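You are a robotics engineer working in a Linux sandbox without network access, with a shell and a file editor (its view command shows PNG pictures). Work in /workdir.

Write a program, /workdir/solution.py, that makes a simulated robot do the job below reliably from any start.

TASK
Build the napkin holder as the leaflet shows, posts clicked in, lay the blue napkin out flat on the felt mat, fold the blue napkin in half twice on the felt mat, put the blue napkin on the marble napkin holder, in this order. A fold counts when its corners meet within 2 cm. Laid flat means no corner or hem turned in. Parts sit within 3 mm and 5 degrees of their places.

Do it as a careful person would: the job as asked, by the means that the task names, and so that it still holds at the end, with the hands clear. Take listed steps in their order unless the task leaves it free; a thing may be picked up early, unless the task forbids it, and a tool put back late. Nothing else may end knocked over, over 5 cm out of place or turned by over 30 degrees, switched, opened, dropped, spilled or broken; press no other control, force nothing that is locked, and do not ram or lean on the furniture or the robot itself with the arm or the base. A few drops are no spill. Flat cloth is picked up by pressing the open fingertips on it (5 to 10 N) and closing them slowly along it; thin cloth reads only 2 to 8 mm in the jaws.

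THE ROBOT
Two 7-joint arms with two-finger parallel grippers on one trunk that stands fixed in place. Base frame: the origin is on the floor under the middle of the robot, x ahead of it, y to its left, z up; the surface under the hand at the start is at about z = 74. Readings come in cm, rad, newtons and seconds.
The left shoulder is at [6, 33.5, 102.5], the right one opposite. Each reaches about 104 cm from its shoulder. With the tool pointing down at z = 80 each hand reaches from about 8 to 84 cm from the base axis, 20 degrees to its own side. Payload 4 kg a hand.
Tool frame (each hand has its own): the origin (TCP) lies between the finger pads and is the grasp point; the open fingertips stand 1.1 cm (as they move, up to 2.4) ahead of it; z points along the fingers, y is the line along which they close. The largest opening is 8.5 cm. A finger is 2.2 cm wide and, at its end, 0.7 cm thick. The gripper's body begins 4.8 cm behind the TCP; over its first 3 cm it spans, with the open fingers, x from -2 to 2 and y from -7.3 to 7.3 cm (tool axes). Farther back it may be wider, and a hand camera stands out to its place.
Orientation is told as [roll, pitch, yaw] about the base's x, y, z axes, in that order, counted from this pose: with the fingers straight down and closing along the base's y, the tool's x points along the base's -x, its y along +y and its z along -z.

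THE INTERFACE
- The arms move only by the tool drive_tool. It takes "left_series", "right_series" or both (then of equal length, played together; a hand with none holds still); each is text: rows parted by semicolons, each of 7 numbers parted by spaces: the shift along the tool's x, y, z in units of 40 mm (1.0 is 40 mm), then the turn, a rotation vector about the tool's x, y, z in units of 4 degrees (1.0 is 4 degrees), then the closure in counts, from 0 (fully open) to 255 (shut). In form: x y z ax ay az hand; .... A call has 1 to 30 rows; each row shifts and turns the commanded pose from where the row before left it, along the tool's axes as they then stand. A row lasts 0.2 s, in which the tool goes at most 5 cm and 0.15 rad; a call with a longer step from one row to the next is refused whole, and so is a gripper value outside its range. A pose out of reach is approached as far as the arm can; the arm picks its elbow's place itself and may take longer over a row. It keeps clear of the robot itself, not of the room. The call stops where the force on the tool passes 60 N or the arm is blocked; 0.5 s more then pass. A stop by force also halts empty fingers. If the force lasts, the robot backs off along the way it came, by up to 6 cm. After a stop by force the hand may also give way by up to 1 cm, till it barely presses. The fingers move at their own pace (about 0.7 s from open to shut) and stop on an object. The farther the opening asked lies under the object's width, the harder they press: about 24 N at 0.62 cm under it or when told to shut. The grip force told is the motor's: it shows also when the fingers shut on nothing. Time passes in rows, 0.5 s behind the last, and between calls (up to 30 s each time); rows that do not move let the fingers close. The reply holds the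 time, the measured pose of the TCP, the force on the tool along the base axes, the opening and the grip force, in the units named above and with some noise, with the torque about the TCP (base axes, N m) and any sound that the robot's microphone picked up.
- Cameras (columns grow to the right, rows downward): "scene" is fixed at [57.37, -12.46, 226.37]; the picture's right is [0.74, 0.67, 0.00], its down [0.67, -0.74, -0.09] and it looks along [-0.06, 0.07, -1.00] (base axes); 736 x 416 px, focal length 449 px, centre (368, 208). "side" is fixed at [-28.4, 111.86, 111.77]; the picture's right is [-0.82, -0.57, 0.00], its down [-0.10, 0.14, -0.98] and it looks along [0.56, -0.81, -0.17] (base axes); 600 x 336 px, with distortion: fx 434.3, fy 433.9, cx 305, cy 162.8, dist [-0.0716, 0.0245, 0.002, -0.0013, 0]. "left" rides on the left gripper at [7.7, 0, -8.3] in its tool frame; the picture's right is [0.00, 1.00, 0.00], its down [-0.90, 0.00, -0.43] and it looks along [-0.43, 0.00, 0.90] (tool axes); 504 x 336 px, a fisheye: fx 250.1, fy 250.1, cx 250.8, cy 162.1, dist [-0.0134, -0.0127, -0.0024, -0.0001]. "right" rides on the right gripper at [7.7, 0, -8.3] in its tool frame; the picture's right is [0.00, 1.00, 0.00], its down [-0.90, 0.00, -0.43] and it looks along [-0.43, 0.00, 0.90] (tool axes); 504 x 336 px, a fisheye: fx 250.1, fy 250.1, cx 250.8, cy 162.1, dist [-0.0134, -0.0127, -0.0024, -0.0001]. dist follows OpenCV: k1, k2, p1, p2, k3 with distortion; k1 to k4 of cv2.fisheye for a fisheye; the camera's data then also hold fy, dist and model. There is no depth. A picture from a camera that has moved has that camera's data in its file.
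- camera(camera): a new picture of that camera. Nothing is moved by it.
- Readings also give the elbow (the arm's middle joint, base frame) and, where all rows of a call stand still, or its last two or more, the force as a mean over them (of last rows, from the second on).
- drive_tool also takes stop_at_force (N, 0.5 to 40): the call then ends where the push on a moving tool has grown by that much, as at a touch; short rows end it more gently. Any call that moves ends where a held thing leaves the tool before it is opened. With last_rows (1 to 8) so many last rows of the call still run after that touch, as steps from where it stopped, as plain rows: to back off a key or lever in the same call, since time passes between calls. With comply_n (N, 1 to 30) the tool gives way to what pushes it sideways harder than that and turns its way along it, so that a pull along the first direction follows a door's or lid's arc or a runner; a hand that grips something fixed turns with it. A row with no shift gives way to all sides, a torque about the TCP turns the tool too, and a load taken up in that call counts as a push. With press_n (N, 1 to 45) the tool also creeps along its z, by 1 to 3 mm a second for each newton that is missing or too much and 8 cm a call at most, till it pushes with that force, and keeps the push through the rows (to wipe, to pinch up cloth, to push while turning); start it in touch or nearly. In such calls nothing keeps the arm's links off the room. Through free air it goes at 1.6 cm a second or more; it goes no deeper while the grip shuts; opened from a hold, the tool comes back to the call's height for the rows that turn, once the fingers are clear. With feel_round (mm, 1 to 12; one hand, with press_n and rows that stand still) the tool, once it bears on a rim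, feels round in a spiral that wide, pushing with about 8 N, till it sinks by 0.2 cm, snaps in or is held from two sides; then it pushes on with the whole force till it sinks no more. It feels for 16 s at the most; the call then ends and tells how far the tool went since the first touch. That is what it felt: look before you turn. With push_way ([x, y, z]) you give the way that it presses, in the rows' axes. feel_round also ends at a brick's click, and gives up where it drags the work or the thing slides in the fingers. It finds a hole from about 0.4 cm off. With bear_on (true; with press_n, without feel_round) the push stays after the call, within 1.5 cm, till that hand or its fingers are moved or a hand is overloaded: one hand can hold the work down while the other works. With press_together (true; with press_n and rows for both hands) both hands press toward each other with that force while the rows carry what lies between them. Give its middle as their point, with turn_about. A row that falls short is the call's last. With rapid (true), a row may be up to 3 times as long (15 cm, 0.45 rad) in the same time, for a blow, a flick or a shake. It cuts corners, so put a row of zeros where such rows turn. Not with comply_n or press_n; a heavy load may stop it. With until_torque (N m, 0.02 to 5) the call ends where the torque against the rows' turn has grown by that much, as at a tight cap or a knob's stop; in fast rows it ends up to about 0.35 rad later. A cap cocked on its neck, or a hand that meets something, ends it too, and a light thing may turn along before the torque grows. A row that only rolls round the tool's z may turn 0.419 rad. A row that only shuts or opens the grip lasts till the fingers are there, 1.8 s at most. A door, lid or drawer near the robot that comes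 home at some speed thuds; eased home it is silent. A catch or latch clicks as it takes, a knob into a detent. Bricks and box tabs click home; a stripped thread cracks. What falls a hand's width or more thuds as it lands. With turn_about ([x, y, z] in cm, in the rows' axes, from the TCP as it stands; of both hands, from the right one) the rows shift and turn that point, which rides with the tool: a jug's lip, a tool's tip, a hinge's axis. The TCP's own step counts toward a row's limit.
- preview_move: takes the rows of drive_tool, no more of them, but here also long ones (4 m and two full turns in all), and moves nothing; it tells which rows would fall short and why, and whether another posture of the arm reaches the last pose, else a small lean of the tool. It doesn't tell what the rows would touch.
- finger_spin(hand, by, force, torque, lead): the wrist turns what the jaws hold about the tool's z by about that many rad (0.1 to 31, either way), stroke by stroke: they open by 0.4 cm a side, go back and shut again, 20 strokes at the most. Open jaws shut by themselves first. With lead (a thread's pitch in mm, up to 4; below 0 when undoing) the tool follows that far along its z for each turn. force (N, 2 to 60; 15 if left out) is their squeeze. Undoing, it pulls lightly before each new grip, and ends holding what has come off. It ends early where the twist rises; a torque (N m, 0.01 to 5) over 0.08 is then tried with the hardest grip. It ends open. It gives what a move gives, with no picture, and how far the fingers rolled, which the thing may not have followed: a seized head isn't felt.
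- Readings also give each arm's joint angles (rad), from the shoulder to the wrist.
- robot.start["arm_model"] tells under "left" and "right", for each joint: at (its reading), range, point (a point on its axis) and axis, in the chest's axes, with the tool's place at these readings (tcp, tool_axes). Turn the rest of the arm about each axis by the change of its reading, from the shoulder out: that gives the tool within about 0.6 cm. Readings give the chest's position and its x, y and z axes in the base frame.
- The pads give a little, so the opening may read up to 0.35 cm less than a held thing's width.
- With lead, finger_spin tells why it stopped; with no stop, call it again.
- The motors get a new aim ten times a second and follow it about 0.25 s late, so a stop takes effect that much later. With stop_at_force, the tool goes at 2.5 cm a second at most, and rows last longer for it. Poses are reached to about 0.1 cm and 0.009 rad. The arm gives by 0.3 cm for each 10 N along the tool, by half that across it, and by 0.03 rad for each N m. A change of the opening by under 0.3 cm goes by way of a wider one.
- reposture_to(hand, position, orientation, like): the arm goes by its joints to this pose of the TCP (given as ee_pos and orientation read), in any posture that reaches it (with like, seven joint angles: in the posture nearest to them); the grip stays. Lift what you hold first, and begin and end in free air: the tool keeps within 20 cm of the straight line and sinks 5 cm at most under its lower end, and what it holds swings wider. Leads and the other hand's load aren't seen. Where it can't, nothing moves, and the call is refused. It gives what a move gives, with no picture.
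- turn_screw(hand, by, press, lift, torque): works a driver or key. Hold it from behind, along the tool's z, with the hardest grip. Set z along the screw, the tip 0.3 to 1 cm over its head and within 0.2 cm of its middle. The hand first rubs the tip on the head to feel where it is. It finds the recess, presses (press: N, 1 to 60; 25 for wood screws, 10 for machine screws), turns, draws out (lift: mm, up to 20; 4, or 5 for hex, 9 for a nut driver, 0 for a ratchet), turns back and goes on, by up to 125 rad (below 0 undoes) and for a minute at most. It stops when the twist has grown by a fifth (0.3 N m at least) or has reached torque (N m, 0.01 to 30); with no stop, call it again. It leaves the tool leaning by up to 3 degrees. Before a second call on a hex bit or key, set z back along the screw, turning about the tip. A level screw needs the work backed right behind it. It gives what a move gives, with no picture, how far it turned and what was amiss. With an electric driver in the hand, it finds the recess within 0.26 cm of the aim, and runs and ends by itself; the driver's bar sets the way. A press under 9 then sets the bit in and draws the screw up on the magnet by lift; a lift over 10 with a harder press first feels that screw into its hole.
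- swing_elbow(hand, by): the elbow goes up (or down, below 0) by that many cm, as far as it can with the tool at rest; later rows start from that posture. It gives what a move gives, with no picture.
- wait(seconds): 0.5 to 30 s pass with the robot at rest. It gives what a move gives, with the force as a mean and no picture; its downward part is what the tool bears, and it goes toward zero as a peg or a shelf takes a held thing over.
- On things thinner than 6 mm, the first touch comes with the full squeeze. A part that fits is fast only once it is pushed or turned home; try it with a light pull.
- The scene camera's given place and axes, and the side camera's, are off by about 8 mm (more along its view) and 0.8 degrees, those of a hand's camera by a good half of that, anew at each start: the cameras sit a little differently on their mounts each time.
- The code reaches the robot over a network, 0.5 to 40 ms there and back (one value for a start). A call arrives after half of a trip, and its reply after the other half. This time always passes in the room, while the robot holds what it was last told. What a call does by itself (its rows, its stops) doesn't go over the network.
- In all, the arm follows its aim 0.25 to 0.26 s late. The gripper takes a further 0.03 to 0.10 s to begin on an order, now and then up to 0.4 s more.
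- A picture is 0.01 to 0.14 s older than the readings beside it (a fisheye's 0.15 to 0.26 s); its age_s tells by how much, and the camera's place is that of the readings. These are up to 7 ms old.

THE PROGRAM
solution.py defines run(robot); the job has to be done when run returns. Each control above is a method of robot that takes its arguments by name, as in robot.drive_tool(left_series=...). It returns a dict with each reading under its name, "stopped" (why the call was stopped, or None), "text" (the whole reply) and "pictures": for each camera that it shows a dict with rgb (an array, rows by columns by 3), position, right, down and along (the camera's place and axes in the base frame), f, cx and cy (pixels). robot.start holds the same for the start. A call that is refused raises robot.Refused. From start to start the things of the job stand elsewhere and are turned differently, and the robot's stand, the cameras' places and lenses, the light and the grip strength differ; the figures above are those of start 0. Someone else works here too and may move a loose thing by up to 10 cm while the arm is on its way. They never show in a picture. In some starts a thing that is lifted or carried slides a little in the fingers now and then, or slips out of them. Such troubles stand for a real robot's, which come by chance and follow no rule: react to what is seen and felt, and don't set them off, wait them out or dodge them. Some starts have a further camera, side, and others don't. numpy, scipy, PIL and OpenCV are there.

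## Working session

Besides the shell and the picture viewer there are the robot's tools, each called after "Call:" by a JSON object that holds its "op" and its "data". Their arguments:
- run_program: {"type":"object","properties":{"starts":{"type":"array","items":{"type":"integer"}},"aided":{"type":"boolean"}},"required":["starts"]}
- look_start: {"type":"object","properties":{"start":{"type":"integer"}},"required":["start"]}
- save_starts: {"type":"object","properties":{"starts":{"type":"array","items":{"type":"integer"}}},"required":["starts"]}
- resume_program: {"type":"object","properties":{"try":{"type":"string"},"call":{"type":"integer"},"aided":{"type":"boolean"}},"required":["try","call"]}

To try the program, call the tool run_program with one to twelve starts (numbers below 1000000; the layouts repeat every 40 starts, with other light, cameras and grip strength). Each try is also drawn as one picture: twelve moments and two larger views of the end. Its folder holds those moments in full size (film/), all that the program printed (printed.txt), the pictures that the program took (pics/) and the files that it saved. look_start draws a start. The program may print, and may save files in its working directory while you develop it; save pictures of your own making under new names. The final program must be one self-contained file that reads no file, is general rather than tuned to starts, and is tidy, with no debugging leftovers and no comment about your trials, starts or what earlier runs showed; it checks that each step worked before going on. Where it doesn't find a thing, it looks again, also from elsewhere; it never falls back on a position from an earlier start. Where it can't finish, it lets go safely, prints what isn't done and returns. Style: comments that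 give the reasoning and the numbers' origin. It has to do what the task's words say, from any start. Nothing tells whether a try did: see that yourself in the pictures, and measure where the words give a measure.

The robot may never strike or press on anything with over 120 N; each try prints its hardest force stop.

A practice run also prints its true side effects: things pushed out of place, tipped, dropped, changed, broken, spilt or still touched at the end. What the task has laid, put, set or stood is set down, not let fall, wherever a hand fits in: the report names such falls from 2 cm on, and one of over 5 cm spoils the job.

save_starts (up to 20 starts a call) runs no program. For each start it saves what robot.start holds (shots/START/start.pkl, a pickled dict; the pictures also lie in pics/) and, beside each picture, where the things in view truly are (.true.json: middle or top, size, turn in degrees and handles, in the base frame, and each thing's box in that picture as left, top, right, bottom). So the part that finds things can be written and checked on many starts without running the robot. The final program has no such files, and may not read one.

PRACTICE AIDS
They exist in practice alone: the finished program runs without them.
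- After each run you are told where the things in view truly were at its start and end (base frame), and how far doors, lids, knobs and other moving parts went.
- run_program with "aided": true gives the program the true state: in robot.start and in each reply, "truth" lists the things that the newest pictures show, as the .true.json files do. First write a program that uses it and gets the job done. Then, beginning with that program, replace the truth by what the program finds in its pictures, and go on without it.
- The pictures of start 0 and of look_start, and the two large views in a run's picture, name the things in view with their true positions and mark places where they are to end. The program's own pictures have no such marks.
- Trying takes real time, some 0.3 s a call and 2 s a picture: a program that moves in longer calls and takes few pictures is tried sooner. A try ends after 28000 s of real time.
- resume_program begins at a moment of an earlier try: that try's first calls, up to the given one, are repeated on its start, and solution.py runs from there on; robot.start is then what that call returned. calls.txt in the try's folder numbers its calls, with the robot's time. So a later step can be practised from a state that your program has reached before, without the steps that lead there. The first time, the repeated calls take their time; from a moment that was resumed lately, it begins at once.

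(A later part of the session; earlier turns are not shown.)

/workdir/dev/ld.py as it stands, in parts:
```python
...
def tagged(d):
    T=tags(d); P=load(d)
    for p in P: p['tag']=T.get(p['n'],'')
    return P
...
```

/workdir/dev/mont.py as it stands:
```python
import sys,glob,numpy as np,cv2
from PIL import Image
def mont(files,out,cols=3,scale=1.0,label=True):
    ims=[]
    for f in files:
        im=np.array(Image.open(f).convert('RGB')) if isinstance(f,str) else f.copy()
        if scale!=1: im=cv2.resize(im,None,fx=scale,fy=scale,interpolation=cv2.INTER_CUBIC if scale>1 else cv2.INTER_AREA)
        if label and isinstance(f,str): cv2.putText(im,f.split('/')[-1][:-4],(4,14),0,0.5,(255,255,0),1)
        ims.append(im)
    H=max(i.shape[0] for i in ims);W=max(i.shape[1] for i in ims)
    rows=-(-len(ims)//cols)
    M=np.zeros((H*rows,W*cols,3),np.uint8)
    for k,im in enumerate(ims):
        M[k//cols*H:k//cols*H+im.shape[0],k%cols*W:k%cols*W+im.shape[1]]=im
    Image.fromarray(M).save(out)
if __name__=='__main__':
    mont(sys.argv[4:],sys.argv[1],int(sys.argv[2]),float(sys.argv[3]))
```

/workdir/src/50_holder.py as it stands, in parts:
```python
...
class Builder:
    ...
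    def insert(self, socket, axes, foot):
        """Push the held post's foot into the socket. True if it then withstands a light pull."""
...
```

```bash
cd /workdir && cat src/60_spread.py; cat dev/m2.py dev/spy.py dev/B.sh dev/n.sh dev/v.sh dev/ld.py dev/tp.py
```

```text
# ---------------------------------------------------------------------------------------------
# Handling the napkin
# ---------------------------------------------------------------------------------------------

OTHER = {"left": "right", "right": "left"}


class Cloth:
    """What the hands can do with cloth."""

    def __init__(self, bench):
        self.bench, self.arms, self.mat = bench, bench.arms, bench.mat
        self.side = {}  # for each hand that holds cloth: its camera's side, counted from the way the cloth runs

    def holds(self, hand):
        """Thin cloth reads 0.8 to 8 mm, empty jaws under 0.3 mm."""
        return hand in self.side and 0.045 < self.arms.opening(hand) < 0.9

    def overview(self, hand, xy, z=114):
        """The napkin's outline, looked for over the whole table if it isn't at the given place."""
        bench, mat = self.bench, self.mat
        bench.rise(hand, 88)
        for place in (xy, mat.place(2, 20 if hand == "left" else 5), mat.place(8, 0)):
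            view = bench.look_at(hand, at(place, MAT_Z), z, mat.yaw, 20 * DEG, 0)
            outline = find_napkin([view], mat.place(2, 3), (32, 54), MAT_Z + 0.2)
            if outline and outline.share > 0.08:
                note('OUTLINE', outline.share, outline.middle, [(c.xy.round(1).tolist(), round(c.angle / DEG)) for c in outline.corners], napkin())  # DEV
                return outline
        raise Failed("the napkin was not found")

    def pinch_pose(self, hand, corner, turning=0.0):
        """Where and how to pinch a corner: across its middle line, with both fingertips on cloth.

        `turning` is how far the hand will have to turn with it. Where the arm's range forbids that
        pose, the hand turns from it and reaches in deeper.
        """
        options = []
        for half in (0, math.pi):
            for off in np.array([0, 25, -25, 50, -50, 90]) * DEG:
                side = heading(corner.inward) + half + off
                xy = corner.xy + corner.inward * (1.9 + abs(math.sin(off)))
                axes = level(hand, at(xy, MAT_Z), side)
                wound = wrap(side - outward(hand, xy))
                cost = (5 * self.bench.trouble(hand, *tips(at(xy, MAT_Z), axes)) + abs(off) + 0.1 * half
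                        + 4 * max(0, max(abs(wound), abs(wound + turning)) - 135 * DEG))
                options.append((cost, xy, axes, half + off))
        return min(options, key=lambda option: option[0])[1:]

    def close_look(self, hand, corner):
        """The same corner seen from close by, or None if it is no longer there."""
        floor = self.bench.floor(corner.xy)
        side = heading(self.pinch_pose(hand, corner)[1][:, 0])
        self.bench.rise(hand, 84)
        view = self.bench.look_at(hand, at(corner.xy + corner.inward, floor), 87, side, 10 * DEG, 0)
        outline = find_napkin([view], corner.xy, 10, floor + 0.25)
        if outline is None:
            return None
        near = [other for other in outline.corners if norm(other.xy - corner.xy) < 2.5]
        if near:
            return min(near, key=lambda other: norm(other.xy - corner.xy))
        end = outline.rim[np.argmin(np.linalg.norm(outline.rim - corner.xy, axis=1))]
        return corner._replace(xy=end) if norm(end - corner.xy) < 2.5 else None

    def pinch(self, spots, opening=3.6, force=8):
        """Press the open fingertips on the cloth at {hand: (xy, axes)} and close them slowly."""
        arms = self.arms
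        floors = {hand: self.bench.floor(xy) for hand, (xy, _) in spots.items()}
        for hand in spots:
            self.bench.rise(hand, floors[hand] + 7)
        for height, speed in ((6.0, 20), (1.8, 10)):
            arms.move({hand: tips(at(xy, floors[hand] + height), axes, grip_for(opening))
                       for hand, (xy, axes) in spots.items()}, speed=speed)
        for hand in spots:
            arms.shift(hand, -UP * 2.8, speed=3, stop_at_force=3)
        openings = opening * np.r_[1, 1, np.linspace(1, 0, 9), 0]  # smaller steps would go by way of wider ones
        arms.play({hand: [(*arms.aim[hand], grip_for(o)) for o in openings] for hand in spots}, press_n=force)
        arms.move({hand: (arms.position(hand) + UP * 0.3, None) for hand in spots}, rest=2)

    def take_corners(self, corners, turning=0.0):
        """Pinch {hand: corner}. True if all of these hands hold cloth."""
        spots = {}
        for hand, corner in corners.items():
            corner = self.close_look(hand, corner)
            note('CORNER', hand, corner and (corner.xy.round(1).tolist(), round(heading(corner.inward) / DEG), round(corner.angle / DEG)))  # DEV
            if corner is None:
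                return False
            xy, axes, self.side[hand] = self.pinch_pose(hand, corner, turning)
            spots[hand] = (xy, axes)
            self.arms.go(hand, *tips(at(xy, 82), axes))
        self.pinch(spots)
        note('PINCHED', [self.arms.opening(hand) for hand in corners])  # DEV
        return all(self.holds(hand) for hand in corners)

    def fingertips(self, hand):
        position, axes = self.arms.pose(hand)
        return position + 2.45 * axes[:, 2]

    def carry(self, ways, speed=15, rest=0):
        """Move the fingertips through [{hand: (position, heading of the cloth)}]; False if the cloth is lost."""
        goals = [{hand: tips(position, easy(hand, position, runs + self.side[hand]))
                  for hand, (position, runs) in goal.items()} for goal in ways]
        return self.arms.move(goals, speed=speed, rest=rest) and all(self.holds(hand) for hand in ways[0])

    def let_go(self, hands):
        """Put down what these hands hold, open them and lift them off."""
        arms = self.arms
        for hand in hands:
            x, y, z = self.fingertips(hand)
            if self.holds(hand) and z > MAT_Z + 3:
                ahead, left = self.mat.local((x, y))
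                place = self.mat.place(np.clip(ahead, -8, 6), np.clip(left, -8, 30))
                runs = heading(arms.aim[hand][1][:, 0]) - self.side[hand]
                self.carry([{hand: (at(place, z), runs)}, {hand: (at(place, MAT_Z + 3), runs)}])
            self.side.pop(hand, None)
        arms.move({hand: (None, None, grip_for(3.6)) for hand in hands}, rest=1)
        arms.move({hand: (arms.aim[hand][0] + UP * 7, None) for hand in hands}, speed=12)


# ---------------------------------------------------------------------------------------------
# Laying the napkin out
# ---------------------------------------------------------------------------------------------

class Spreader(Cloth):
    """Hanging cloth sorts itself: its lowest tip is a true corner, and it trails when the cloth is drawn
    down over the table. One corner gives the opposite one, those two give a third, and two neighbours
    open the whole napkin."""

    def spread(self):
        bench = self.bench
        outline, held_at = self.overview("left", self.mat.place(2, 25), 108), []
        for _ in range(12):
            if outline.share > 0.9:
                return
            pair = self.best_pair(outline, held_at)
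            if pair:
                done = self.lay_by_hem(pair, outline)
            else:
                done = self.unravel(outline)
            held_at = [self.fingertips(hand)[:2] for hand in HANDS] if done else []
            self.let_go(HANDS)
            bench.park("right")
            outline = self.overview("left", self.mat.place(2, 3))
        raise Failed("the napkin does not lie flat")

    def best_pair(self, outline, held_at):
        """Two corners that look like the ends of one hem. Those last held are the least likely to lie open."""
        pairs = []
        corners = [corner for corner in outline.corners if self.can_pinch(corner)]
        for a, b in itertools.combinations(corners, 2):
            beside = (outline.cells - a.xy) @ left_of(unit(b.xy - a.xy))
            if 27 < norm(b.xy - a.xy) < 39.5 and min(np.mean(beside > 2), np.mean(beside < -2)) < 0.06:
                cost = abs(norm(b.xy - a.xy) - EDGE + 1) / 4 + sum(
                    abs(corner.angle - 90 * DEG) / (30 * DEG) + 2 * any(norm(corner.xy - xy) < 7 for xy in held_at)
                    for corner in (a, b))
                pairs.append((cost, a, b))
        return min(pairs, key=lambda pair: pair[0])[1:] if pairs and outline.share > 0.42 else None

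    def can_pinch(self, corner):
        """Whether both fingers find a level table under this corner: a finger jams on the mat's edge."""
        around = corner.xy + corner.inward * 2 + CIRCLE * 2.2
        ahead, left = self.mat.local(corner.xy + corner.inward * 2)
        return len({self.bench.floor(xy) for xy in around}) == 1 and -19.5 < ahead < 24 and -20 < left < 48

    def unravel(self, outline):
        """From any heap to a napkin laid down by two neighbouring corners."""
        mat, bench = self.mat, self.bench
        tips_ = [corner for corner in outline.corners if self.can_pinch(corner) and corner.angle < 110 * DEG]
        corner = max(tips_, key=lambda c: norm(c.xy - outline.middle) + 0.3 * mat.local(c.xy)[1], default=None)
        corner = corner or Corner(outline.middle, -mat.left, math.pi)
        for _ in range(3):
            if not (self.take_corners({"left": corner}) and self.lay_by_one()):
                return False
            outline = self.overview("right", mat.place(-3, 6), 108)
            held = self.fingertips("left")[:2]
            corner = outline.tip(unit(outline.middle - held))
            if norm(corner.xy - held) > 43:  # only the opposite corner lies that far off
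                break
            self.let_go(["left"])
            bench.park("right")
        else:
            return False
        if not (self.take_corners({"right": corner}) and self.lay_by_diagonal()):
            return False
        self.let_go(["left"])
        outline = self.overview("left", mat.place(-2, 12), 108)
        corner = outline.tip(-mat.ahead)
        turning = wrap(mat.yaw + math.pi / 2 - heading(corner.xy - self.fingertips("right")[:2]))
        return self.take_corners({"left": corner}, turning) and self.lay_out(1)

    def lay_by_one(self):
        """Let the napkin hang from the left hand and draw it out to the left."""
        mat, runs = self.mat, self.mat.yaw - math.pi / 2
        start = self.fingertips("left")
        ahead = max(-6.0, 50 - mat.middle[0])
        ways = [at(start, 98), at(mat.place(ahead, 12), 124), at(mat.place(ahead, -10), 127.5)]
        down = [at(mat.place(ahead, -10 + 54 * k), 127.5 - 52 * min(1.04 * k, 1)) for k in (0.25, 0.5, 0.75, 0.96, 1)]
        return (self.carry([{"left": (position, runs)} for position in ways], speed=20, rest=3)
                and self.carry([{"left": (position, runs)} for position in down]))

    def draw_down(self, span, left, first, last, hang, runs):
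        """Lift the napkin between both hands and lay it down while they go from `first` to `last` ahead."""
        mat = self.mat

        def both(ahead, height, slack=0.0):
            return {hand: (at(mat.place(ahead, left + SIDE[hand] * (span - slack) / 2), MAT_Z + height),
                           mat.yaw - SIDE[hand] * runs) for hand in HANDS}

        now = {hand: self.fingertips(hand) for hand in HANDS}
        middle = (now["left"] + now["right"]) / 2
        self.arms.move({hand: (self.arms.aim[hand][0] + unit(middle - now[hand]) + UP * 8, None) for hand in HANDS})
        sign = np.sign(last - first)
        up = [both(np.clip(mat.local(middle)[0], -12, 8), 0.7 * hang, 2.5), both(first, hang + 2.5)]
        down = [both(first + sign * hang * k, hang * (1 - k) + 0.7) for k in (0, 0.25, 0.5, 0.75, 1)] + [both(last, 0.7)]
        return all(map(self.holds, HANDS)) and self.carry(up, rest=3) and self.carry(down, speed=12)

    def lay_by_diagonal(self):
        span = norm((self.fingertips("left") - self.fingertips("right"))[:2])
        return self.draw_down(span - 1.0, 9, -17, 12, 26, 90 * DEG)

    def lay_by_hem(self, pair, outline):
        right, left = sorted(pair, key=lambda corner: (corner.xy - outline.middle) @ self.mat.left)
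        turning = wrap(self.mat.yaw + math.pi / 2 - heading(left.xy - right.xy))
        body = np.sign((right.xy - outline.middle) @ left_of(left.xy - right.xy))
        self.bench.rise("left", 90)
        return self.take_corners({"left": left, "right": right}, turning) and self.lay_out(body)

    def lay_out(self, body):
        """Lay the napkin down by a hem. The same face stays up: `body` is 1 if it lies beyond the hands."""
        span = min(norm((self.fingertips("left") - self.fingertips("right"))[:2]), EDGE - 3.2)
        note('LAY', body, span)  # DEV
        if body > 0:  # this way the hem hangs near the leaflet, and has to keep 5 cm off it
            return self.draw_down(span, 4, 15, -22, 34.5, 45 * DEG)
        return self.draw_down(span, 0, -21, 17, 34.5, 135 * DEG)

def main(robot):
    b=Bench(robot); b.get_ready(); b.survey(); Builder(b).build(); note('BUILT',robot.n)
    b.park('right'); b.true_camera('left'); note('READY',robot.n)
    Spreader(b).spread()

# ---- development only ----
import time, pickle, json, sys
class Spy:
    def __init__(s, robot):
        s.r=robot; s.start=robot.start; s.Refused=robot.Refused; s.f=open('log.txt','w'); s.n=0; s.pics=[]; s.keep={}; s.truth=robot.start.get('truth'); s.t0=time.time(); s.state=robot.start
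        global SPY; SPY=s
    def note(s,*a):
        s.f.write('## '+' '.join(str(np.round(x,2).tolist()) if isinstance(x,np.ndarray) else ('%.2f'%x if isinstance(x,float) else str(x)) for x in a)+'\n'); s.f.flush()
    def __getattr__(s, name):
        fn=getattr(s.r,name)
        def call(**kw):
            t=time.time(); s.n+=1
            try: r=fn(**kw)
            except s.Refused as e:
                s.note('REFUSED',name,e); raise
            if 'truth' in r: s.truth=r['truth']
            if name=='camera':
                p=dict(r['pictures'][kw['camera']]); p.pop('rgb')
                s.pics.append(dict(n=s.n,cam=kw['camera'],pic=p,state={k:v for k,v in s.state.items() if k not in('pictures','text','truth','arm_model')},truth=r.get('truth'),keep=dict(s.keep),rgb=cv2.imencode('.png',r['pictures'][kw['camera']]['rgb'])[1]))
                nap=[t for t in r.get('truth',[]) if t['name']=='blue napkin']
                s.f.write('%d pic#%d %s %s\n'%(s.n,len(s.pics)-1,kw['camera'],(nap[0]['own_corners'],nap[0]['lies_open']) if nap else ''))
            elif 'clock' in r:
                s.state=r
                hs=[h for h in HANDS if h+'_series' in kw or kw.get('hand')==h] or HANDS
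                o={k:v for k,v in kw.items() if 'series' not in k and k not in('hand','position','orientation','like')}
                extra=[l for l in r['text'].split('\n') if not l.startswith(('clock','left_','right_','chest','left joints','right joints'))]
                s.f.write('%d %.1f (%.0f) %s %s'%(s.n,r['clock'],time.time()-s.t0,name[:5],o or ''))
                for h in hs:
                    q=r[h+'_joint angles']
                    s.f.write(' | %s %s %s F%s o%.2f/%.0f e%.0f,%.0f q%.1f,%.1f,%.1f,%.1f'%(h[0].upper(),r[h+'_ee_pos'],np.round(np.degrees(r[h+'_orientation']),1).tolist(),r[h+'_ft_force'],r[h+'_opening'],r[h+'_grasp_force'],r[h+'_elbow'][1],r[h+'_elbow'][2],q[2],q[4],q[5],q[6]))
                s.f.write(' '+' / '.join(extra).replace('the force on the tool changed by as much as was asked','FORCE').split('; the commanded')[0][:170]+'\n')
            s.f.flush()
            return r
        return call
    def things(s,name): return [t for t in s.truth if t['name']==name]
    def done(s):
        pickle.dump(s.pics,open('pics.pkl','wb'))
def note(*a): SPY.note(*a)
def run(robot):
    s=Spy(robot)
    try: main(s)
    except Exception:
        import traceback; s.note(traceback.format_exc()); print(traceback.format_exc()[-600:])
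    finally: s.done()

def truth(name,key='centre',near=None):
    T=[t[key] for t in (SPY.truth or []) if t['name']==name]
    if near is not None and T: T=min(T,key=lambda c:norm(np.array(c[:2])-near[:2]))
    return 'T%s'%T

def napkin():
    T=[t for t in (SPY.truth or []) if t['name']=='blue napkin']
    return 'T%s %s'%(np.round(T[0]['own_corners'],1).tolist(),T[0]['lies_open']) if T else 'T-'
#!/bin/bash
cd /workdir; cat src/[1-8]*.py dev/spy.py dev/$1.py > solution.py; python -c "import solution"
#!/bin/bash
# n.sh RUNPREFIX [grep] [width]: the notes of runs
cd /workdir; for d in runs/$1*; do echo "== $d"; grep -E "^## |leant|blocked|out of reach|left the tool|pop|thud|Error|Failed" $d/log.txt | grep -v -e LOOK | sed -E 's/^([0-9]+ [0-9.]+).*q[-0-9.,]+/\1/; s/^## //' | grep -E "${2:-.}" | cut -c1-${3:-120}; done
#!/bin/bash
# v.sh [cols] [scale]: log + sheet of the newest run
cd /workdir; d=$(ls runs | tail -1); date +%T; dev/lg.sh $d 200 | grep -E "${3:-.}"
python -c "
import sys; sys.path.insert(0,'dev')
from ld import *
allpics('runs/$d',cols=${1:-4},scale=${2:-0.7})"
import pickle,cv2,glob,sys,numpy as np
sys.path.insert(0,'/workdir/dev')
from mont import mont
def load(d):
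    P=pickle.load(open(d+'/pics.pkl','rb'))
    for p in P:
        p['rgb']=cv2.imdecode(p['rgb'],1); p['pic']['rgb']=p['rgb']
    return P
def show(d,ns,out='tmp/a.png',cols=3,scale=1,crop=None):
    P=load(d); ims=[]
    for p in P:
        if ns is None or p['n'] in ns:
            im=p['rgb'].copy()
            if crop: im=im[crop[1]:crop[3],crop[0]:crop[2]]
            if im.shape[1]>504: im=cv2.resize(im,(504,int(im.shape[0]*504/im.shape[1])),interpolation=cv2.INTER_AREA)
            im=cv2.resize(im,None,fx=scale,fy=scale,interpolation=cv2.INTER_CUBIC if scale>=1 else cv2.INTER_AREA)
            cv2.putText(im,'%d %s'%(p['n'],p['cam']),(4,14),0,0.5,(255,255,0),1); ims.append(im)
    mont(ims,out,cols)
def tags(d):
    T={}
    for l in open(d+'/log.txt'):
        if l.startswith('## LOOK'):
            w=l.split(); T[int(w[-1])]='_'.join(w[2:-1])
    return T
def tagged(d):
    T=tags(d); P=load(d)
    for p in P: p['tag']=T.get(p['n'],'')
    return P
def sheet(dirs,want,out='tmp/a.png',scale=0.62,cols=None):
    ims=[]
    for d in dirs:
        P=tagged(d)
        for w in want:
            tag,cam,k=(w.split(':')+['',''])[:3]
            Q=[p for p in P if p['tag']==tag and (not cam or p['cam']==cam)]
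            im=Q[int(k or 0)]['rgb'].copy() if len(Q)>int(k or 0) else np.zeros((336,504,3),np.uint8)
            if im.shape[1]>504: im=np.ascontiguousarray(im[40:376,116:620]) if im.shape[0]>400 else np.ascontiguousarray(im[:,48:552])
            im=cv2.resize(im,None,fx=scale,fy=scale,interpolation=cv2.INTER_AREA if scale<1 else cv2.INTER_CUBIC)
            cv2.putText(im,d.split('start')[-1]+' '+w,(4,14),0,0.45,(255,255,0),1); ims.append(im)
    mont(ims,out,cols or len(want))
def allpics(d,out='tmp/a.png',cols=4,scale=0.85,skip=('x',),crop=None):
    ims=[]
    for p in tagged(d):
        if p['cam']=='scene' or p['tag'] in skip: continue
        im=p['rgb'] if crop is None else p['rgb'][crop[1]:crop[3],crop[0]:crop[2]]
        im=cv2.resize(im,None,fx=scale,fy=scale,interpolation=cv2.INTER_AREA if scale<1 else cv2.INTER_CUBIC); cv2.putText(im,'%d %s %s'%(p['n'],p['tag'],p['cam'][0]),(4,14),0,0.45,(255,255,0),1); ims.append(im)
    mont(ims,out,cols)
import sys,time; sys.path.insert(0,'/workdir')
from dev.ld import *
for f in sorted(glob.glob('/workdir/src/[1-8]*.py')): exec(open(f).read())
def mk(p):
    s=p['state'];h=p['cam']; m,b=p['keep'].get(h,(np.zeros(6),np.ones(3)))
    return View(p['pic'],(np.array(s[h+'_ee_pos']),Rotation.from_euler('xyz',s[h+'_orientation']).as_matrix()@FINGERS_DOWN),s[h+'_opening'],m,b)
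def T(p,name): return [t for t in p['truth'] if t['name']==name]
def r(v,n=2): return None if v is None else np.round(v,n).tolist()
def pics(pattern,tag):
    for d in sorted(glob.glob('runs/'+pattern)):
        for p in tagged(d):
            if p['tag']==tag: p['d']=d[5:]; yield p
def draw(v,bodies,im=None,k=2):
    im=cv2.resize(v.rgb.clip(0,255).astype(np.uint8),None,fx=k,fy=k,interpolation=cv2.INTER_CUBIC) if im is None else im
    m=np.zeros(im.shape[:2],np.uint8)
    for b in bodies: cv2.fillConvexPoly(m,cv2.convexHull(np.round((v.project(b)+.5)*k-.5).astype(np.int32)),1)
    cv2.drawContours(im,cv2.findContours(m,cv2.RETR_LIST,cv2.CHAIN_APPROX_NONE)[0],-1,(255,0,255),1)
    return im
```

```bash
cd /workdir && cat src/30_vision.py; cat dev/c0.py; echo ------; cat dev/c20.py; echo ------; cat dev/c23.py; echo ------; cat dev/c26.py
```

```text
# ---------------------------------------------------------------------------------------------
# Cameras
# ---------------------------------------------------------------------------------------------

CAMERA_IN_TOOL = np.array([7.7, 0.0, -8.3])


def tip_ahead(opening):
    """How far the fingertips stand ahead of the TCP (felt by touching the table)."""
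    return float(np.interp(opening, [0.0, 3.0, 4.5, 6.5, 8.5], [2.45, 2.45, 2.25, 1.8, 1.1]))


class Grid:
    """A level raster over the table: rows run along x, columns along y."""

    def __init__(self, middle, half, step):
        half = np.broadcast_to(half, 2)
        self.low, self.step = np.asarray(middle[:2], float) - half, step
        self.shape = tuple(int(2 * h / step) + 1 for h in half)

    def points(self):
        return self.place(np.indices(self.shape).transpose(1, 2, 0))

    def place(self, cell):
        return self.low + np.asarray(cell) * self.step

    def cell(self, xy):
        return (np.asarray(xy)[..., :2] - self.low) / self.step

    def sample(self, image, xy):
        cell = self.cell(xy)
        return ndimage.map_coordinates(image.astype(np.float32), [cell[..., 0], cell[..., 1]], order=1)

    def blur(self, image, sigma):
        return cv2.GaussianBlur(image.astype(np.float32), (0, 0), sigma / self.step)


class View:
    """One picture of a hand camera, with the geometry that belongs to it."""

    def __init__(self, picture, pose, opening, mount=np.zeros(6), balance=np.ones(3)):
        self.picture, self.pose, self.opening = picture, pose, opening
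        self.rgb = picture["rgb"].astype(np.float32) * np.float32(balance)
        self.focal = np.array([picture["f"], picture.get("fy", picture["f"])])
        self.centre = np.array([picture["cx"], picture["cy"]])
        self.dist = np.array(picture["dist"], float)
        self.remount(mount)
        self.clear = self._clear_pixels()

    def rebalanced(self, balance):
        return View(self.picture, self.pose, self.opening, self.mount, balance)

    def remount(self, mount):
        """Apply the camera's error on its mount: a shift and a turn in the camera's own axes."""
        self.mount = mount
        axes = np.array([self.picture[k] for k in ("right", "down", "along")], float).T
        self.origin = np.array(self.picture["position"], float) + axes @ mount[:3]
        self.axes = axes @ turn(mount[3:])

    def _spread(self, angle):
        k, square = self.dist, angle * angle
        return 1 + square * (k[0] + square * (k[1] + square * (k[2] + square * k[3])))

    def project(self, points):
        local = (np.asarray(points, float) - self.origin) @ self.axes
        side = np.maximum(np.hypot(local[..., 0], local[..., 1]), 1e-9)
        angle = np.minimum(np.arctan2(side, local[..., 2]), 1.5)
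        return local[..., :2] * (angle * self._spread(angle) / side)[..., None] * self.focal + self.centre

    def ray(self, pixels):
        flat = (np.asarray(pixels, float) - self.centre) / self.focal
        radius = np.maximum(np.linalg.norm(flat, axis=-1), 1e-9)
        angle = radius
        for _ in range(6):
            angle = radius / self._spread(angle)
        return np.concatenate([flat * (np.sin(angle) / radius)[..., None], np.cos(angle)[..., None]], -1) @ self.axes.T

    def on_plane(self, pixels, z):
        ray = self.ray(pixels)
        return (self.origin + ray * ((z - self.origin[2]) / ray[..., 2])[..., None])[..., :2]

    def _clear_pixels(self):
        """The pixels inside the lens's circle that the hand's own fingers leave free."""
        clear = np.zeros(self.rgb.shape[:2], np.uint8)
        cv2.circle(clear, tuple(int(c) for c in self.centre), int(0.99 * self.focal[0]), 1, -1)
        gap, tip = self.opening / 2, tip_ahead(self.opening)
        pad = [(1.3, gap - 0.15, tip + 0.2), (1.3, gap + 1.0, tip + 0.2), (1.3, gap + 1.9, tip - 1.8),
               (1.3, gap - 0.15, tip - 4.0), (1.3, gap + 2.1, tip - 4.0)]
        links = [(1.9, gap - 0.3, tip - 3.4), (1.9, gap + 3.0, tip - 3.2), (2.0, 7.4, tip - 5.0),
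                 (2.0, 7.4, -8.5), (2.0, 0.6, -8.5)]
        for part in (pad, links):
            for side in (-1, 1):
                corners = np.array([(x * front, y * side, z) for x, y, z in part for front in (-1, 1)])
                pixels = self.project(self.pose[0] + corners @ self.pose[1].T)
                cv2.fillConvexPoly(clear, cv2.convexHull(np.round(pixels).astype(np.int32)), 0)
        clear[-16:] = 0  # the gripper's body
        return clear

    def flatten(self, image, grid, z):
        """An image of this view as seen from straight above on the level z, and where it is known."""
        points = grid.points()
        pixels = self.project(np.dstack([points, np.full(grid.shape, z)])).astype(np.float32)
        flat = cv2.remap(image, pixels[..., 0], pixels[..., 1], cv2.INTER_LINEAR, borderMode=cv2.BORDER_REPLICATE)
        return flat, cv2.remap(self.clear, pixels[..., 0], pixels[..., 1], cv2.INTER_NEAREST) > 0

    @cached_property
    def brass(self):
        """Yellowness: 1 on brass, lit or not, 0 on grey things and on the red-brown wood."""
        red, green, blue = self.rgb.transpose(2, 0, 1)
        return np.clip((1.5 * green - blue - 0.5 * red) / (0.1 * (red + green + blue) + 8) - 0.15, 0, 1)

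    @cached_property
    def blue(self):
        """Blueness: over 0.5 on the napkin, in its shadows too."""
        red, green, blue = cv2.GaussianBlur(self.rgb, (0, 0), 0.5).transpose(2, 0, 1)
        return np.clip((blue - 0.7 * red - 0.3 * green - 2) / (0.16 * (red + green + blue) + 10), -1, 2)


def peak(score):
    """The highest place of a score map, between its cells, and its value."""
    cell = np.array(np.unravel_index(np.argmax(score), score.shape))
    place = cell.astype(float)
    for axis in (0, 1):
        if 0 < cell[axis] < score.shape[axis] - 1:
            step = np.eye(2, dtype=int)[axis]
            before, here, after = score[tuple(cell - step)], score[tuple(cell)], score[tuple(cell + step)]
            place[axis] += 0.5 * (after - before) / max(2 * here - before - after, 1e-9)
    return place, float(score[tuple(cell)])


def calibrate(views, middle):
    """The camera's error on its mount, from views of the felt with the hand turned and raised.

    The felt's speckle lies on a known level, so a patch must land on the same spot in all views.
    Returns the mount error and the median misfit that is left.
    """
    grid, mount, patch = Grid(middle, 19.0, 0.1), np.zeros(6), 16
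    misfit = math.inf
    for search in (18, 4):
        flats = []
        for view in views:
            view.remount(mount)
            grey, known = view.flatten(view.rgb.mean(2), grid, MAT_Z)
            other = view.flatten(np.maximum(view.brass, view.blue), grid, MAT_Z)[0] > 0.35
            speckle = grid.blur(grey, 0.08) - grid.blur(grey, 0.4)
            flats.append((speckle, ndimage.minimum_filter(known & ~other, 2 * patch + 9, mode="constant")))
        pairs, reach = [], patch + search
        for a in range(len(views)):
            for b in range(a):
                places = []
                for i in range(reach, grid.shape[0] - reach, 20):
                    for j in range(reach, grid.shape[1] - reach, 20):
                        if flats[a][1][i, j] and flats[b][1][i, j]:
                            found, score = peak(cv2.matchTemplate(
                                flats[b][0][i - reach:i + reach + 1, j - reach:j + reach + 1],
                                flats[a][0][i - patch:i + patch + 1, j - patch:j + patch + 1], cv2.TM_CCOEFF_NORMED))
                            if score > 0.45:
                                places.append([at(grid.place(c), MAT_Z) for c in ((i, j), found + (i, j) - search)])
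                if len(places) > 5:
                    places = np.array(places)
                    pairs.append((views[a], views[a].project(places[:, 0]), views[b], views[b].project(places[:, 1])))
        if len(pairs) < 3:
            return np.zeros(6), math.inf

        def gaps(trial):
            for view in views:
                view.remount(trial)
            apart = [one.on_plane(p, MAT_Z) - two.on_plane(q, MAT_Z) for one, p, two, q in pairs]
            return np.r_[np.concatenate(apart).ravel(), trial / np.repeat([0.5, 0.01], 3) * 0.03]

        fit = least_squares(gaps, mount, loss="soft_l1", f_scale=0.04, x_scale=np.repeat([1.0, 0.03], 3))
        mount, misfit = fit.x, float(np.median(np.abs(fit.fun)))
    for view in views:
        view.remount(mount)
    return mount, misfit


def felt_balance(views, middle):
    """Gains that make the felt a neutral grey, so that colours mean the same in any light."""
    grid = Grid(middle, 17.0, 0.5)
    colours = []
    for view in views:
        flat, known = view.flatten(view.picture["rgb"], grid, MAT_Z)
        colours.append(flat[known])
    colour = np.median(np.concatenate(colours), axis=0)
    return colour.mean() / colour

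def setup(robot,A,cal=True):
    H='right'
    homes={'right':np.array([45,-14,106.]),'left':np.array([45,24,106.])}
    A.move({h:(homes[h],turn(UP*(outward(h,homes[h])-outward(h,A.position(h))))@A.pose(h)[1]) for h in HANDS})
    A.move({h:(homes[h],tool(0,20*DEG)) for h in HANDS})
    A.straighten('right',0.25); A.straighten('left',0.0)
    look(robot,'over','right');look(robot,'over','left');look(robot,'over','scene')
    hx,hy,_=robot.things('marble napkin holder')[0]['top']; mx,my,_=robot.things('felt mat')[0]['top']
    if cal:
        A.go('left',[40,45,106])
        for side,z,lean in ((-60,96,0),(0,86,20),(70,86,0),(140,92,10)):
            S=tool(side*DEG,lean*DEG); cam=S@[7.7,0,-8.3]; al=S@[-.27,0,.96]
            hit=cam+al*((z+cam[2]-74.5)/-al[2])
            A.go(H,at(np.array([mx,my])-hit[:2],z),S); look(robot,'cal',H); A.wait(0.5); look(robot,'cal2',H)
    for side in (-1,1):
        look(robot,'x','scene')
        for _ in range(2):
            r=sorted([t for t in robot.things('brass rail') if t['centre'][2]<75.5],key=lambda t:t['centre'][1])[0]
            a=wrap(r['yaw']*DEG,math.pi); c=np.array(r['centre'][:2])
            A.go(H,at(c,86),tool(a),grip_for(4.0)); look(robot,'x',H)
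        A.go(H,at(c,77.15),speed=12); A.go(H,grip=255)
        A.shift(H,UP*10)
        g=np.array([hx,hy+side*4])
        A.go(H,at(g,87),tool(0)); A.go(H,at(g,78.4),speed=12); A.go(H,grip=grip_for(3.0)); A.shift(H,UP*15)
    A.move({h:(homes[h],tool(0,20*DEG),0) for h in HANDS})
    note('SETUP DONE',robot.n)
def look(robot,tag,c):
    note('LOOK',tag,robot.n+1); return robot.camera(camera=c)
def nap(robot):
    return np.array(robot.things('blue napkin')[0]['own_corners'])
def tip(A,h):
    p,R=A.pose(h); return p+2.45*R[:,2]
def pinch(A,spots,opening=4.0,force=7,above=6):
    """spots {hand:(xyz,side)}"""
    ax={h:level(h,p,s) for h,(p,s) in spots.items()}
    A.move({h:tips(p+UP*above,ax[h],grip_for(opening)) for h,(p,s) in spots.items()})
    for h,(p,s) in spots.items():
        A.go(h,*tips(p+UP*1.2,ax[h]),speed=10,stop_at_force=None) if False else A.go(h,*tips(p+UP*min(above,1.5),ax[h]),speed=10)
        A.go(h,*tips(p-UP*1.0,ax[h]),speed=3,stop_at_force=4)
        pos,axes=A.aim[h]
        A.play({h:[(pos,axes,int(g)) for g in np.r_[grip_for(opening),grip_for(opening),np.linspace(grip_for(opening),255,8)]]},press_n=force)
def carry(A,ways,speed=15,**o):
    """ways: list of {hand:(tip position,side)}"""
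    return A.move([{h:tips(np.array(p,float),easy(h,np.array(p,float),s)) for h,(p,s) in w.items()} for w in ways],speed=speed,**o)
def overview(robot,A,h,xy,tag,z=108):
    p=at(xy,z); A.go(h,p,tool(0,20*DEG),0,rest=1); look(robot,tag,h)
def rep(robot,tag):
    n=robot.things('blue napkin')[0]; C=np.array(n['own_corners']); 
    note('STATE',tag,C,n['lies_open'],'top',n['top_z'],'edges',np.linalg.norm(C-np.roll(C,1,0),axis=1))
    return C
def pinch2(A,spots,force=6):
    """spots {hand:(xyz of the middle,axes,opening,drift)}"""
    A.move({h:tips(p+UP*5,ax,grip_for(o)) for h,(p,ax,o,d) in spots.items()})
    A.move({h:tips(p+UP*1.2,ax) for h,(p,ax,o,d) in spots.items()},speed=10)
    for h,(p,ax,o,d) in spots.items(): A.go(h,*tips(p-UP*0.8,ax),speed=3,stop_at_force=3)
    ks=np.r_[0,0,np.linspace(0,1,6)]
    A.play({h:[(A.aim[h][0]+at(d,0)*k,A.aim[h][1],grip_for(o*(1-k))) for k in ks] for h,(p,ax,o,d) in spots.items()},press_n=force)
def hem_pinch(A,spots,force=6,op=3.0,deep=2.3):
    """spots {hand:(xyz on the hem, inward unit, axes)}; the inner finger stays put."""
    P={h:p+at(u,0)*(deep-op/2) for h,(p,u,ax) in spots.items()}
    A.move({h:tips(P[h]+UP*5,ax,grip_for(op)) for h,(p,u,ax) in spots.items()})
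    A.move({h:tips(P[h]+UP*1.3,ax) for h,(p,u,ax) in spots.items()},speed=10)
    for h,(p,u,ax) in spots.items(): A.go(h,*tips(P[h]-UP*0.8,ax),speed=3,stop_at_force=3)
    ks=np.r_[0,0,np.linspace(0,1,9)[1:]]
    A.play({h:[(A.aim[h][0]+at(u,0)*k*op/2*0.9,A.aim[h][1],grip_for(op*(1-k))) for k in ks] for h,(p,u,ax) in spots.items()},press_n=force)
    A.move({h:(A.aim[h][0]+UP*0.35,None) for h in spots},rest=2)
def let_go(A,hands,u):
    A.play({h:[(A.aim[h][0]+at(u,0)*k*1.5,A.aim[h][1],grip_for(3*min(k,1))) for k in (.33,.66,1,1.33,1.66,2)] for h in hands})
def sides(C):
    o=np.argsort(C[:,0]); near=sorted(C[o[:2]].tolist(),key=lambda c:c[1]); far=sorted(C[o[2:]].tolist(),key=lambda c:c[1])
    return {'right':np.array(near[0][:2]),'left':np.array(near[1][:2])},{'right':np.array(far[0][:2]),'left':np.array(far[1][:2])}
def slide(A,moves,force=3,speed=4):
    """moves {hand:(from xy,by xy,axes)}"""
    A.move({h:tips(at(p,80),ax,255) for h,(p,b,ax) in moves.items()})
    A.move({h:tips(at(p,75.9),ax) for h,(p,b,ax) in moves.items()},speed=10)
    for h in moves: A.shift(h,-UP*2,speed=3,stop_at_force=2)
    A.move({h:(A.aim[h][0]+at(b,0),None) for h,(p,b,ax) in moves.items()},speed=speed,press_n=force)
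    A.move({h:(A.aim[h][0]+UP*6,None) for h in moves})
def set_corners(robot,A,mx,my,which,E=36.7):
    sg={'left':1,'right':-1}; k=1 if which=='far' else -1
    C=nap(robot); near,far=sides(C); P=far if k>0 else near
    moves={}
    for h in HANDS:
        out=np.array([k,sg[h]]); p=P[h]-out*2.0
        moves[h]=(p,np.array([mx,my])+out*E/2-P[h],easy(h,at(p+(3,0),78),sg[h]*60*DEG))
    slide(A,moves)
    for h in HANDS: look(robot,'set_'+which,h)
    rep(robot,'set '+which)
def hem_pinch3(A,spots,force=10):
    """spots {hand:(xyz on the hem, inward unit, axes, opening)}; the inner finger stays put."""
    P={h:p+at(u,0)*(op/2-0.7) for h,(p,u,ax,op) in spots.items()}
    A.move({h:tips(P[h]+UP*5,ax,grip_for(op)) for h,(p,u,ax,op) in spots.items()})
    A.move({h:tips(P[h]+UP*1.1,ax) for h,(p,u,ax,op) in spots.items()},speed=10)
    for h,(p,u,ax,op) in spots.items(): A.go(h,*tips(P[h]-UP*1.0,ax),speed=3,stop_at_force=3)
    ks=np.r_[0,0,np.linspace(0,1,11)[1:]]
    A.play({h:[(A.aim[h][0]+at(u,0)*k*op/2*0.9,A.aim[h][1],grip_for(op*(1-k))) for k in ks] for h,(p,u,ax,op) in spots.items()},press_n=force)
    A.move({h:(A.aim[h][0]+UP*0.45,None) for h in spots},rest=2)
def hem_pinch4(A,spots,force=10,gap=0.5):
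    """spots {hand:(xyz on the hem, inward unit, axes, deep)}; the inner finger stays put."""
    P={h:p+at(u,0)*(d-gap)/2 for h,(p,u,ax,d) in spots.items()}
    A.move({h:tips(P[h]+UP*5,ax,grip_for(d+gap)) for h,(p,u,ax,d) in spots.items()})
    A.move({h:tips(P[h]+UP*0.9,ax) for h,(p,u,ax,d) in spots.items()},speed=10)
    for h,(p,u,ax,d) in spots.items(): A.go(h,*tips(P[h]-UP*1.0,ax),speed=3,stop_at_force=3)
    ks=np.r_[0,0,0,np.linspace(0,1,8)[1:]]
    A.play({h:[(A.aim[h][0]+at(u,0)*k*(d+gap)/2*0.85,A.aim[h][1],grip_for((d+gap)*(1-k))) for k in ks] for h,(p,u,ax,d) in spots.items()},press_n=force)
    A.move({h:(A.position(h)+UP*0.15,None) for h in spots},rest=2)
def sweep_go(A,hands,u,z,far=5.0):
    """open with the trailing finger still, sink to z, sweep on."""
    rows=[(.5,1,0),(1,2,0.5),(1.5,3,1)]+[(1.5+s,3,1) for s in np.arange(0.8,far,0.8)]
    A.play({h:[(A.aim[h][0]+at(u,0)*s+UP*k*(z-tip(A,h)[2]),A.aim[h][1],grip_for(o)) for s,o,k in rows] for h in hands})
def tuck(A,spots,force=8,op=3.6):
    """friction pinch; spots {hand:(xy,axes)}"""
    A.move({h:tips(at(p,80),ax,grip_for(op)) for h,(p,ax) in spots.items()})
    A.move({h:tips(at(p,75.5),ax) for h,(p,ax) in spots.items()},speed=10)
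    for h,(p,ax) in spots.items(): A.go(h,*tips(at(p,73.5),ax),speed=3,stop_at_force=3)
    ks=np.r_[0,0,0,np.linspace(0,1,9)[1:],1]
    A.play({h:[(*A.aim[h],grip_for(op*(1-k))) for k in ks] for h in spots},press_n=force)
    A.move({h:(A.position(h)+UP*0.25,None) for h in spots},rest=2)
def tilt(axes,toward,angle):
    return turn(-at(left_of(toward),0)*angle)@axes
------
def main(robot):
    A=Arms(robot); L,R='left','right'; D=DEG
    look(robot,'x','scene'); mx,my,_=robot.things('felt mat')[0]['top']
    sg={L:1,R:-1}
    C=rep(robot,'flat'); near,far=sides(C)
    P={h:(near[h]+far[h])/2-np.array([0,sg[h]*1.3]) for h in HANDS}
    ax={L:tool(90*D),R:tool(90*D)}
    A.move({h:(at(P[h],95),ax[h]) for h in HANDS})
    tuck(A,{h:(P[h],ax[h]) for h in HANDS})
    for h in HANDS: look(robot,'pinched',h)
    rep(robot,'pinched')
    d=norm(tip(A,L)-tip(A,R))
    def two(x,z): return {h:tips(at((x,my+sg[h]*d/2),74.5+z),ax[h]) for h in HANDS}
    xe=61.5
    A.move([two(mx,10),two(mx,20),two(xe-22,20)],speed=12,rest=4)
    for h in HANDS: look(robot,'high',h)
    rep(robot,'high')
    A.move([two(xe-20,16),two(xe-14,9),two(xe-6,3.5),two(xe,0.7)],speed=10,rest=2)
    for h in HANDS: look(robot,'down',h)
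    rep(robot,'down')
    let_go(A,[L],np.array([1.,0]))
    A.shift(L,UP*6,rest=2); look(robot,'up',L)
    A.go(L,[mx-24,my,97],tool(0,20*D),rest=2); look(robot,'f1',L)
    rep(robot,'f1'); note('F1 AT',robot.n)
------
def main(robot):
    A=Arms(robot); L,R='left','right'; D=DEG
    A.grip[R]=255
    look(robot,'x','scene'); mx,my,_=robot.things('felt mat')[0]['top']
    C=rep(robot,'begin')
    o=np.argsort(C[:,1]); a=C[o[:2],:2].mean(0); b=C[o[2:],:2].mean(0)
    u=unit(b-a); w=-left_of(u); sd=heading(w); u3=at(u,0); w3=at(w,0)
    p=tip(A,R); V=A.aim[R][1]
    V2=tilt(V,w,-10*D)
    A.go(R,*tips(p+UP*0.6,V2),speed=8)
    op=4.0; deep=2.6
    L0=tool(sd,20*D); LL=tilt(L0,u,-3*D)
    c=a+w*1.6+u*(deep-op/2)
    A.go(L,*tips(at(c,82),LL,grip_for(op))); A.go(L,*tips(at(c,75.8),LL),speed=10)
    A.go(L,*tips(at(c,73.8),LL),speed=3,stop_at_force=2)
    A.go(L,rest=3,press_n=5,bear_on=True)
    pin=at(a+w*1.6+u*deep,74.6); r=norm(pin-p)
    def arc(s,z): return pin+u3*s+UP*z+w3*math.sqrt(r*r-s*s-z*z)
    def half(k): return tilt(tool(sd+(90-180*k)*D),w,-10*D*(1-k))
    A.move([{R:tips(arc(s,z),half(k))} for s,z,k in ((-1,4,0),(2,7,.2),(5,8,.4))],speed=8,rest=2)
    look(robot,'s',L); look(robot,'s',R); rep(robot,'s'); note(A.force(L),A.force(R))
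    A.go(R,*tips(arc(8,7),half(.5)),speed=8,rest=2)
    look(robot,'s',L); look(robot,'s',R); rep(robot,'s'); note(A.force(L),A.force(R))
    q=A.position(L)
    A.aim[L]=(q,A.aim[L][1])
    A.play({L:[(q+u3*k*op/2+UP*0.25*min(1,2*k),LL,grip_for(op*(1-k))) for k in np.r_[np.linspace(0,1,8)[1:],1,1]]})
    look(robot,'shut',L); look(robot,'shut',R); rep(robot,'shut')
    P={L:pin[:2],R:p[:2]}; span=(b-a)@u
    Q={h:P[h]+u*(span-2*((P[h]-a)@u)) for h in HANDS}
    W=[{L:tips(at(P[L]+(Q[L]-P[L])*k,74.6+z),L0),R:tips(at(P[R]+(Q[R]-P[R])*k,74.6+z*1.05),half(t))} for k,z,t in ((.25,8,.5),(.5,10,.65),(.75,5,.9),(.92,1.7,1),(1,.9,1))]
    A.move(W[:2],speed=10,rest=2)
    for h in HANDS: look(robot,'mid2',h)
    rep(robot,'mid')
    A.move(W[2:],speed=10,rest=2)
    for h in HANDS: look(robot,'down2',h)
    rep(robot,'down2'); note('DOWN AT',robot.n)
    A.play({L:[(A.aim[L][0]+u3*k*1.5,A.aim[L][1],grip_for(3*min(k,1))) for k in (.33,.66,1,1.33,1.66,2,2.4,2.8)]})
    let_go(A,[R],w)
    A.move({h:(A.aim[h][0]+UP*6,None) for h in HANDS},rest=2)
    for h in HANDS: look(robot,'up2',h)
    A.go(L,[35,40,100],tool(0))
    A.go(R,[mx-20,my+7,90],tool(0,20*D),0,rest=2); look(robot,'f2',R)
    C=rep(robot,'f2'); note('F2 AT',robot.n)
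------
def spine_grip(A,S,u,a=2.8,gap=0.8):
    R='right'; op=a+gap; u3=at(u,0)
    ax=tilt(tool(heading(u)-90*DEG),u,3*DEG)
    c=S+u*(a-op/2)
    A.go(R,*tips(at(c,80),ax,grip_for(op)),rest=2)
    A.go(R,*tips(at(c,75.6),ax),speed=10); A.go(R,*tips(at(c,73.6),ax),speed=3,stop_at_force=3)
    ks=np.r_[0,0,np.linspace(0,1,9)[1:],1]
    A.play({R:[(A.aim[R][0]+u3*k*op/2*0.95,A.aim[R][1],grip_for(op*(1-k))) for k in ks]},press_n=5)
    A.go(R,A.position(R)+UP*0.3,rest=2)
def main(robot):
    A=Arms(robot); L,R='left','right'; D=DEG
    look(robot,'x','scene'); mx,my,_=robot.things('felt mat')[0]['top']; hx,hy,_=robot.things('marble napkin holder')[0]['top']
    C=rep(robot,'begin')
    A.go(L,[32,-8,97],tool(-40*D,35*D),0)
    u=np.array([0,1.]); S=np.array([53.4,-2.6])
    A.go(R,[45,-25,100],tool(0)); A.go(L,[30,25,97],tool(-40*D,35*D),0)
    spine_grip(A,S,u); p=tip(A,R); look(robot,'held',R); rep(robot,'held')
    T=tool(0)
    A.move([{R:tips(np.array(q),T)} for q in ((hx-3,p[1]-4,75.6),(hx,p[1]-10,75.6),(hx,hy+23,75.6))],speed=6,rest=2); look(robot,'dragged',R); rep(robot,'dragged')
    note('AT',robot.n)
    def ln(a): return tilt(T,-u,a*D)
    for y,z,a in ((15,84,0),(7,84,0),(1,83,0),(-4,80,10),(-7,76.3,22)):
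        A.go(R,*tips(np.array([hx,hy+y,z]),ln(a)),speed=6,rest=2); look(robot,'y%d'%y,R); rep(robot,'y%d'%y)
    A.go(R,grip=grip_for(2.0),rest=2); look(robot,'open',R); rep(robot,'open')
    A.shift(R,np.array([0,3,9.]),speed=8)
    A.go(R,[hx-14,hy,95],tool(0,20*D),0,rest=2); look(robot,'end',R)
    C=rep(robot,'end')
```

```bash
cd /workdir && python -c "
import sys; sys.path.insert(0,'dev')
from ld import *
ims=[]
for s in (0,3,6,20):
    P=[p for p in tagged('runs/043_start%d'%s) if p['tag']=='overview']
    print(s,len(P))
    for p in P[:8]:
        im=cv2.resize(p['rgb'],None,fx=.5,fy=.5,interpolation=cv2.INTER_AREA); cv2.putText(im,'%d:%d'%(s,p['n']),(4,14),0,0.45,(255,255,0),1); ims.append(im)
    for k in range(8-len(P[:8])): ims.append(np.zeros((168,252,3),np.uint8))
mont(ims,'tmp/a.png',8)
"
```

```text
0 7
3 20
6 15
20 27
```

View /workdir/tmp/a.png

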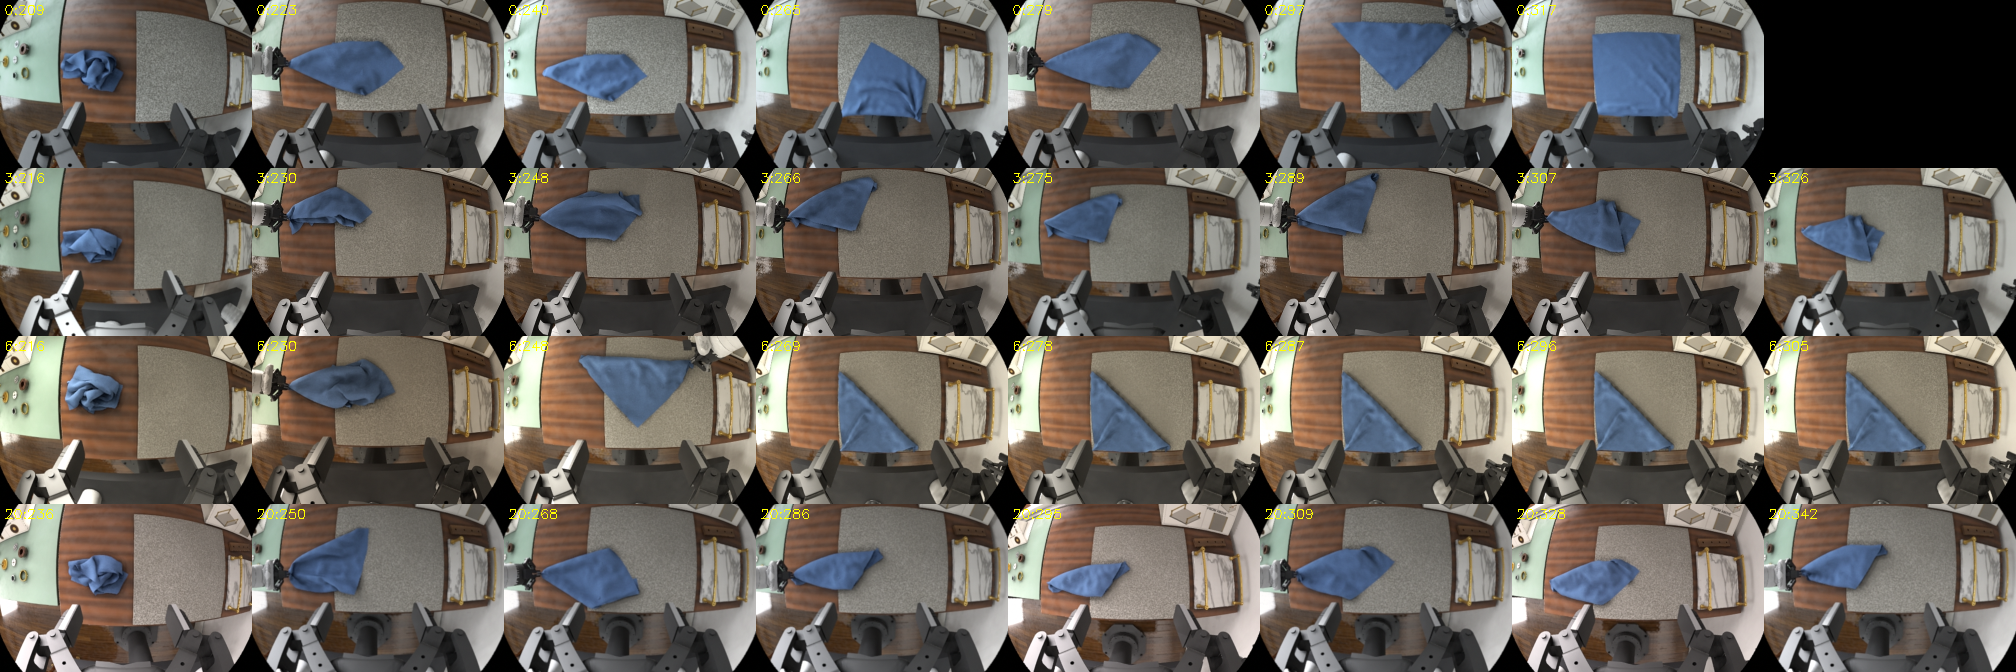

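```bash
cd /workdir && python -c "
import sys; sys.path.insert(0,'dev')
from ld import *
ims=[]
for s in (3,20):
    P=[p for p in tagged('runs/043_start%d'%s) if p['tag']=='overview']
    for p in P[8:20]:
        im=cv2.resize(p['rgb'][:270,50:450],None,fx=.75,fy=.75,interpolation=cv2.INTER_AREA); cv2.putText(im,'%d:%d'%(s,p['n']),(4,14),0,0.45,(255,255,0),1); ims.append(im)
mont(ims,'tmp/a.png',6)
"; cat runs/043_start0/printed.txt | head -30; python - <<'E'
import pickle,sys
sys.path.insert(0,'/workdir/dev')
from ld import *
P=tagged('/workdir/runs/043_start0')
p=[p for p in P if p['tag']=='overview'][0]
print([t for t in p['truth'] if t['name']=='blue napkin'])
E
```

```text
[{'name': 'blue napkin', 'centre': [52.0, 38.9, 76.4], 'corners': [[44.0, 31.5, 75.3], [54.8, 30.7, 75.5], [57.7, 50.3, 74.4], [48.5, 51.8, 74.1]], 'top_z': 80.8, 'own_corners': [[44.2, 41.0, 74.7], [50.4, 28.2, 74.6], [50.4, 40.1, 80.2], [48.5, 51.8, 74.1]], 'lies_open': 0.2}]
```

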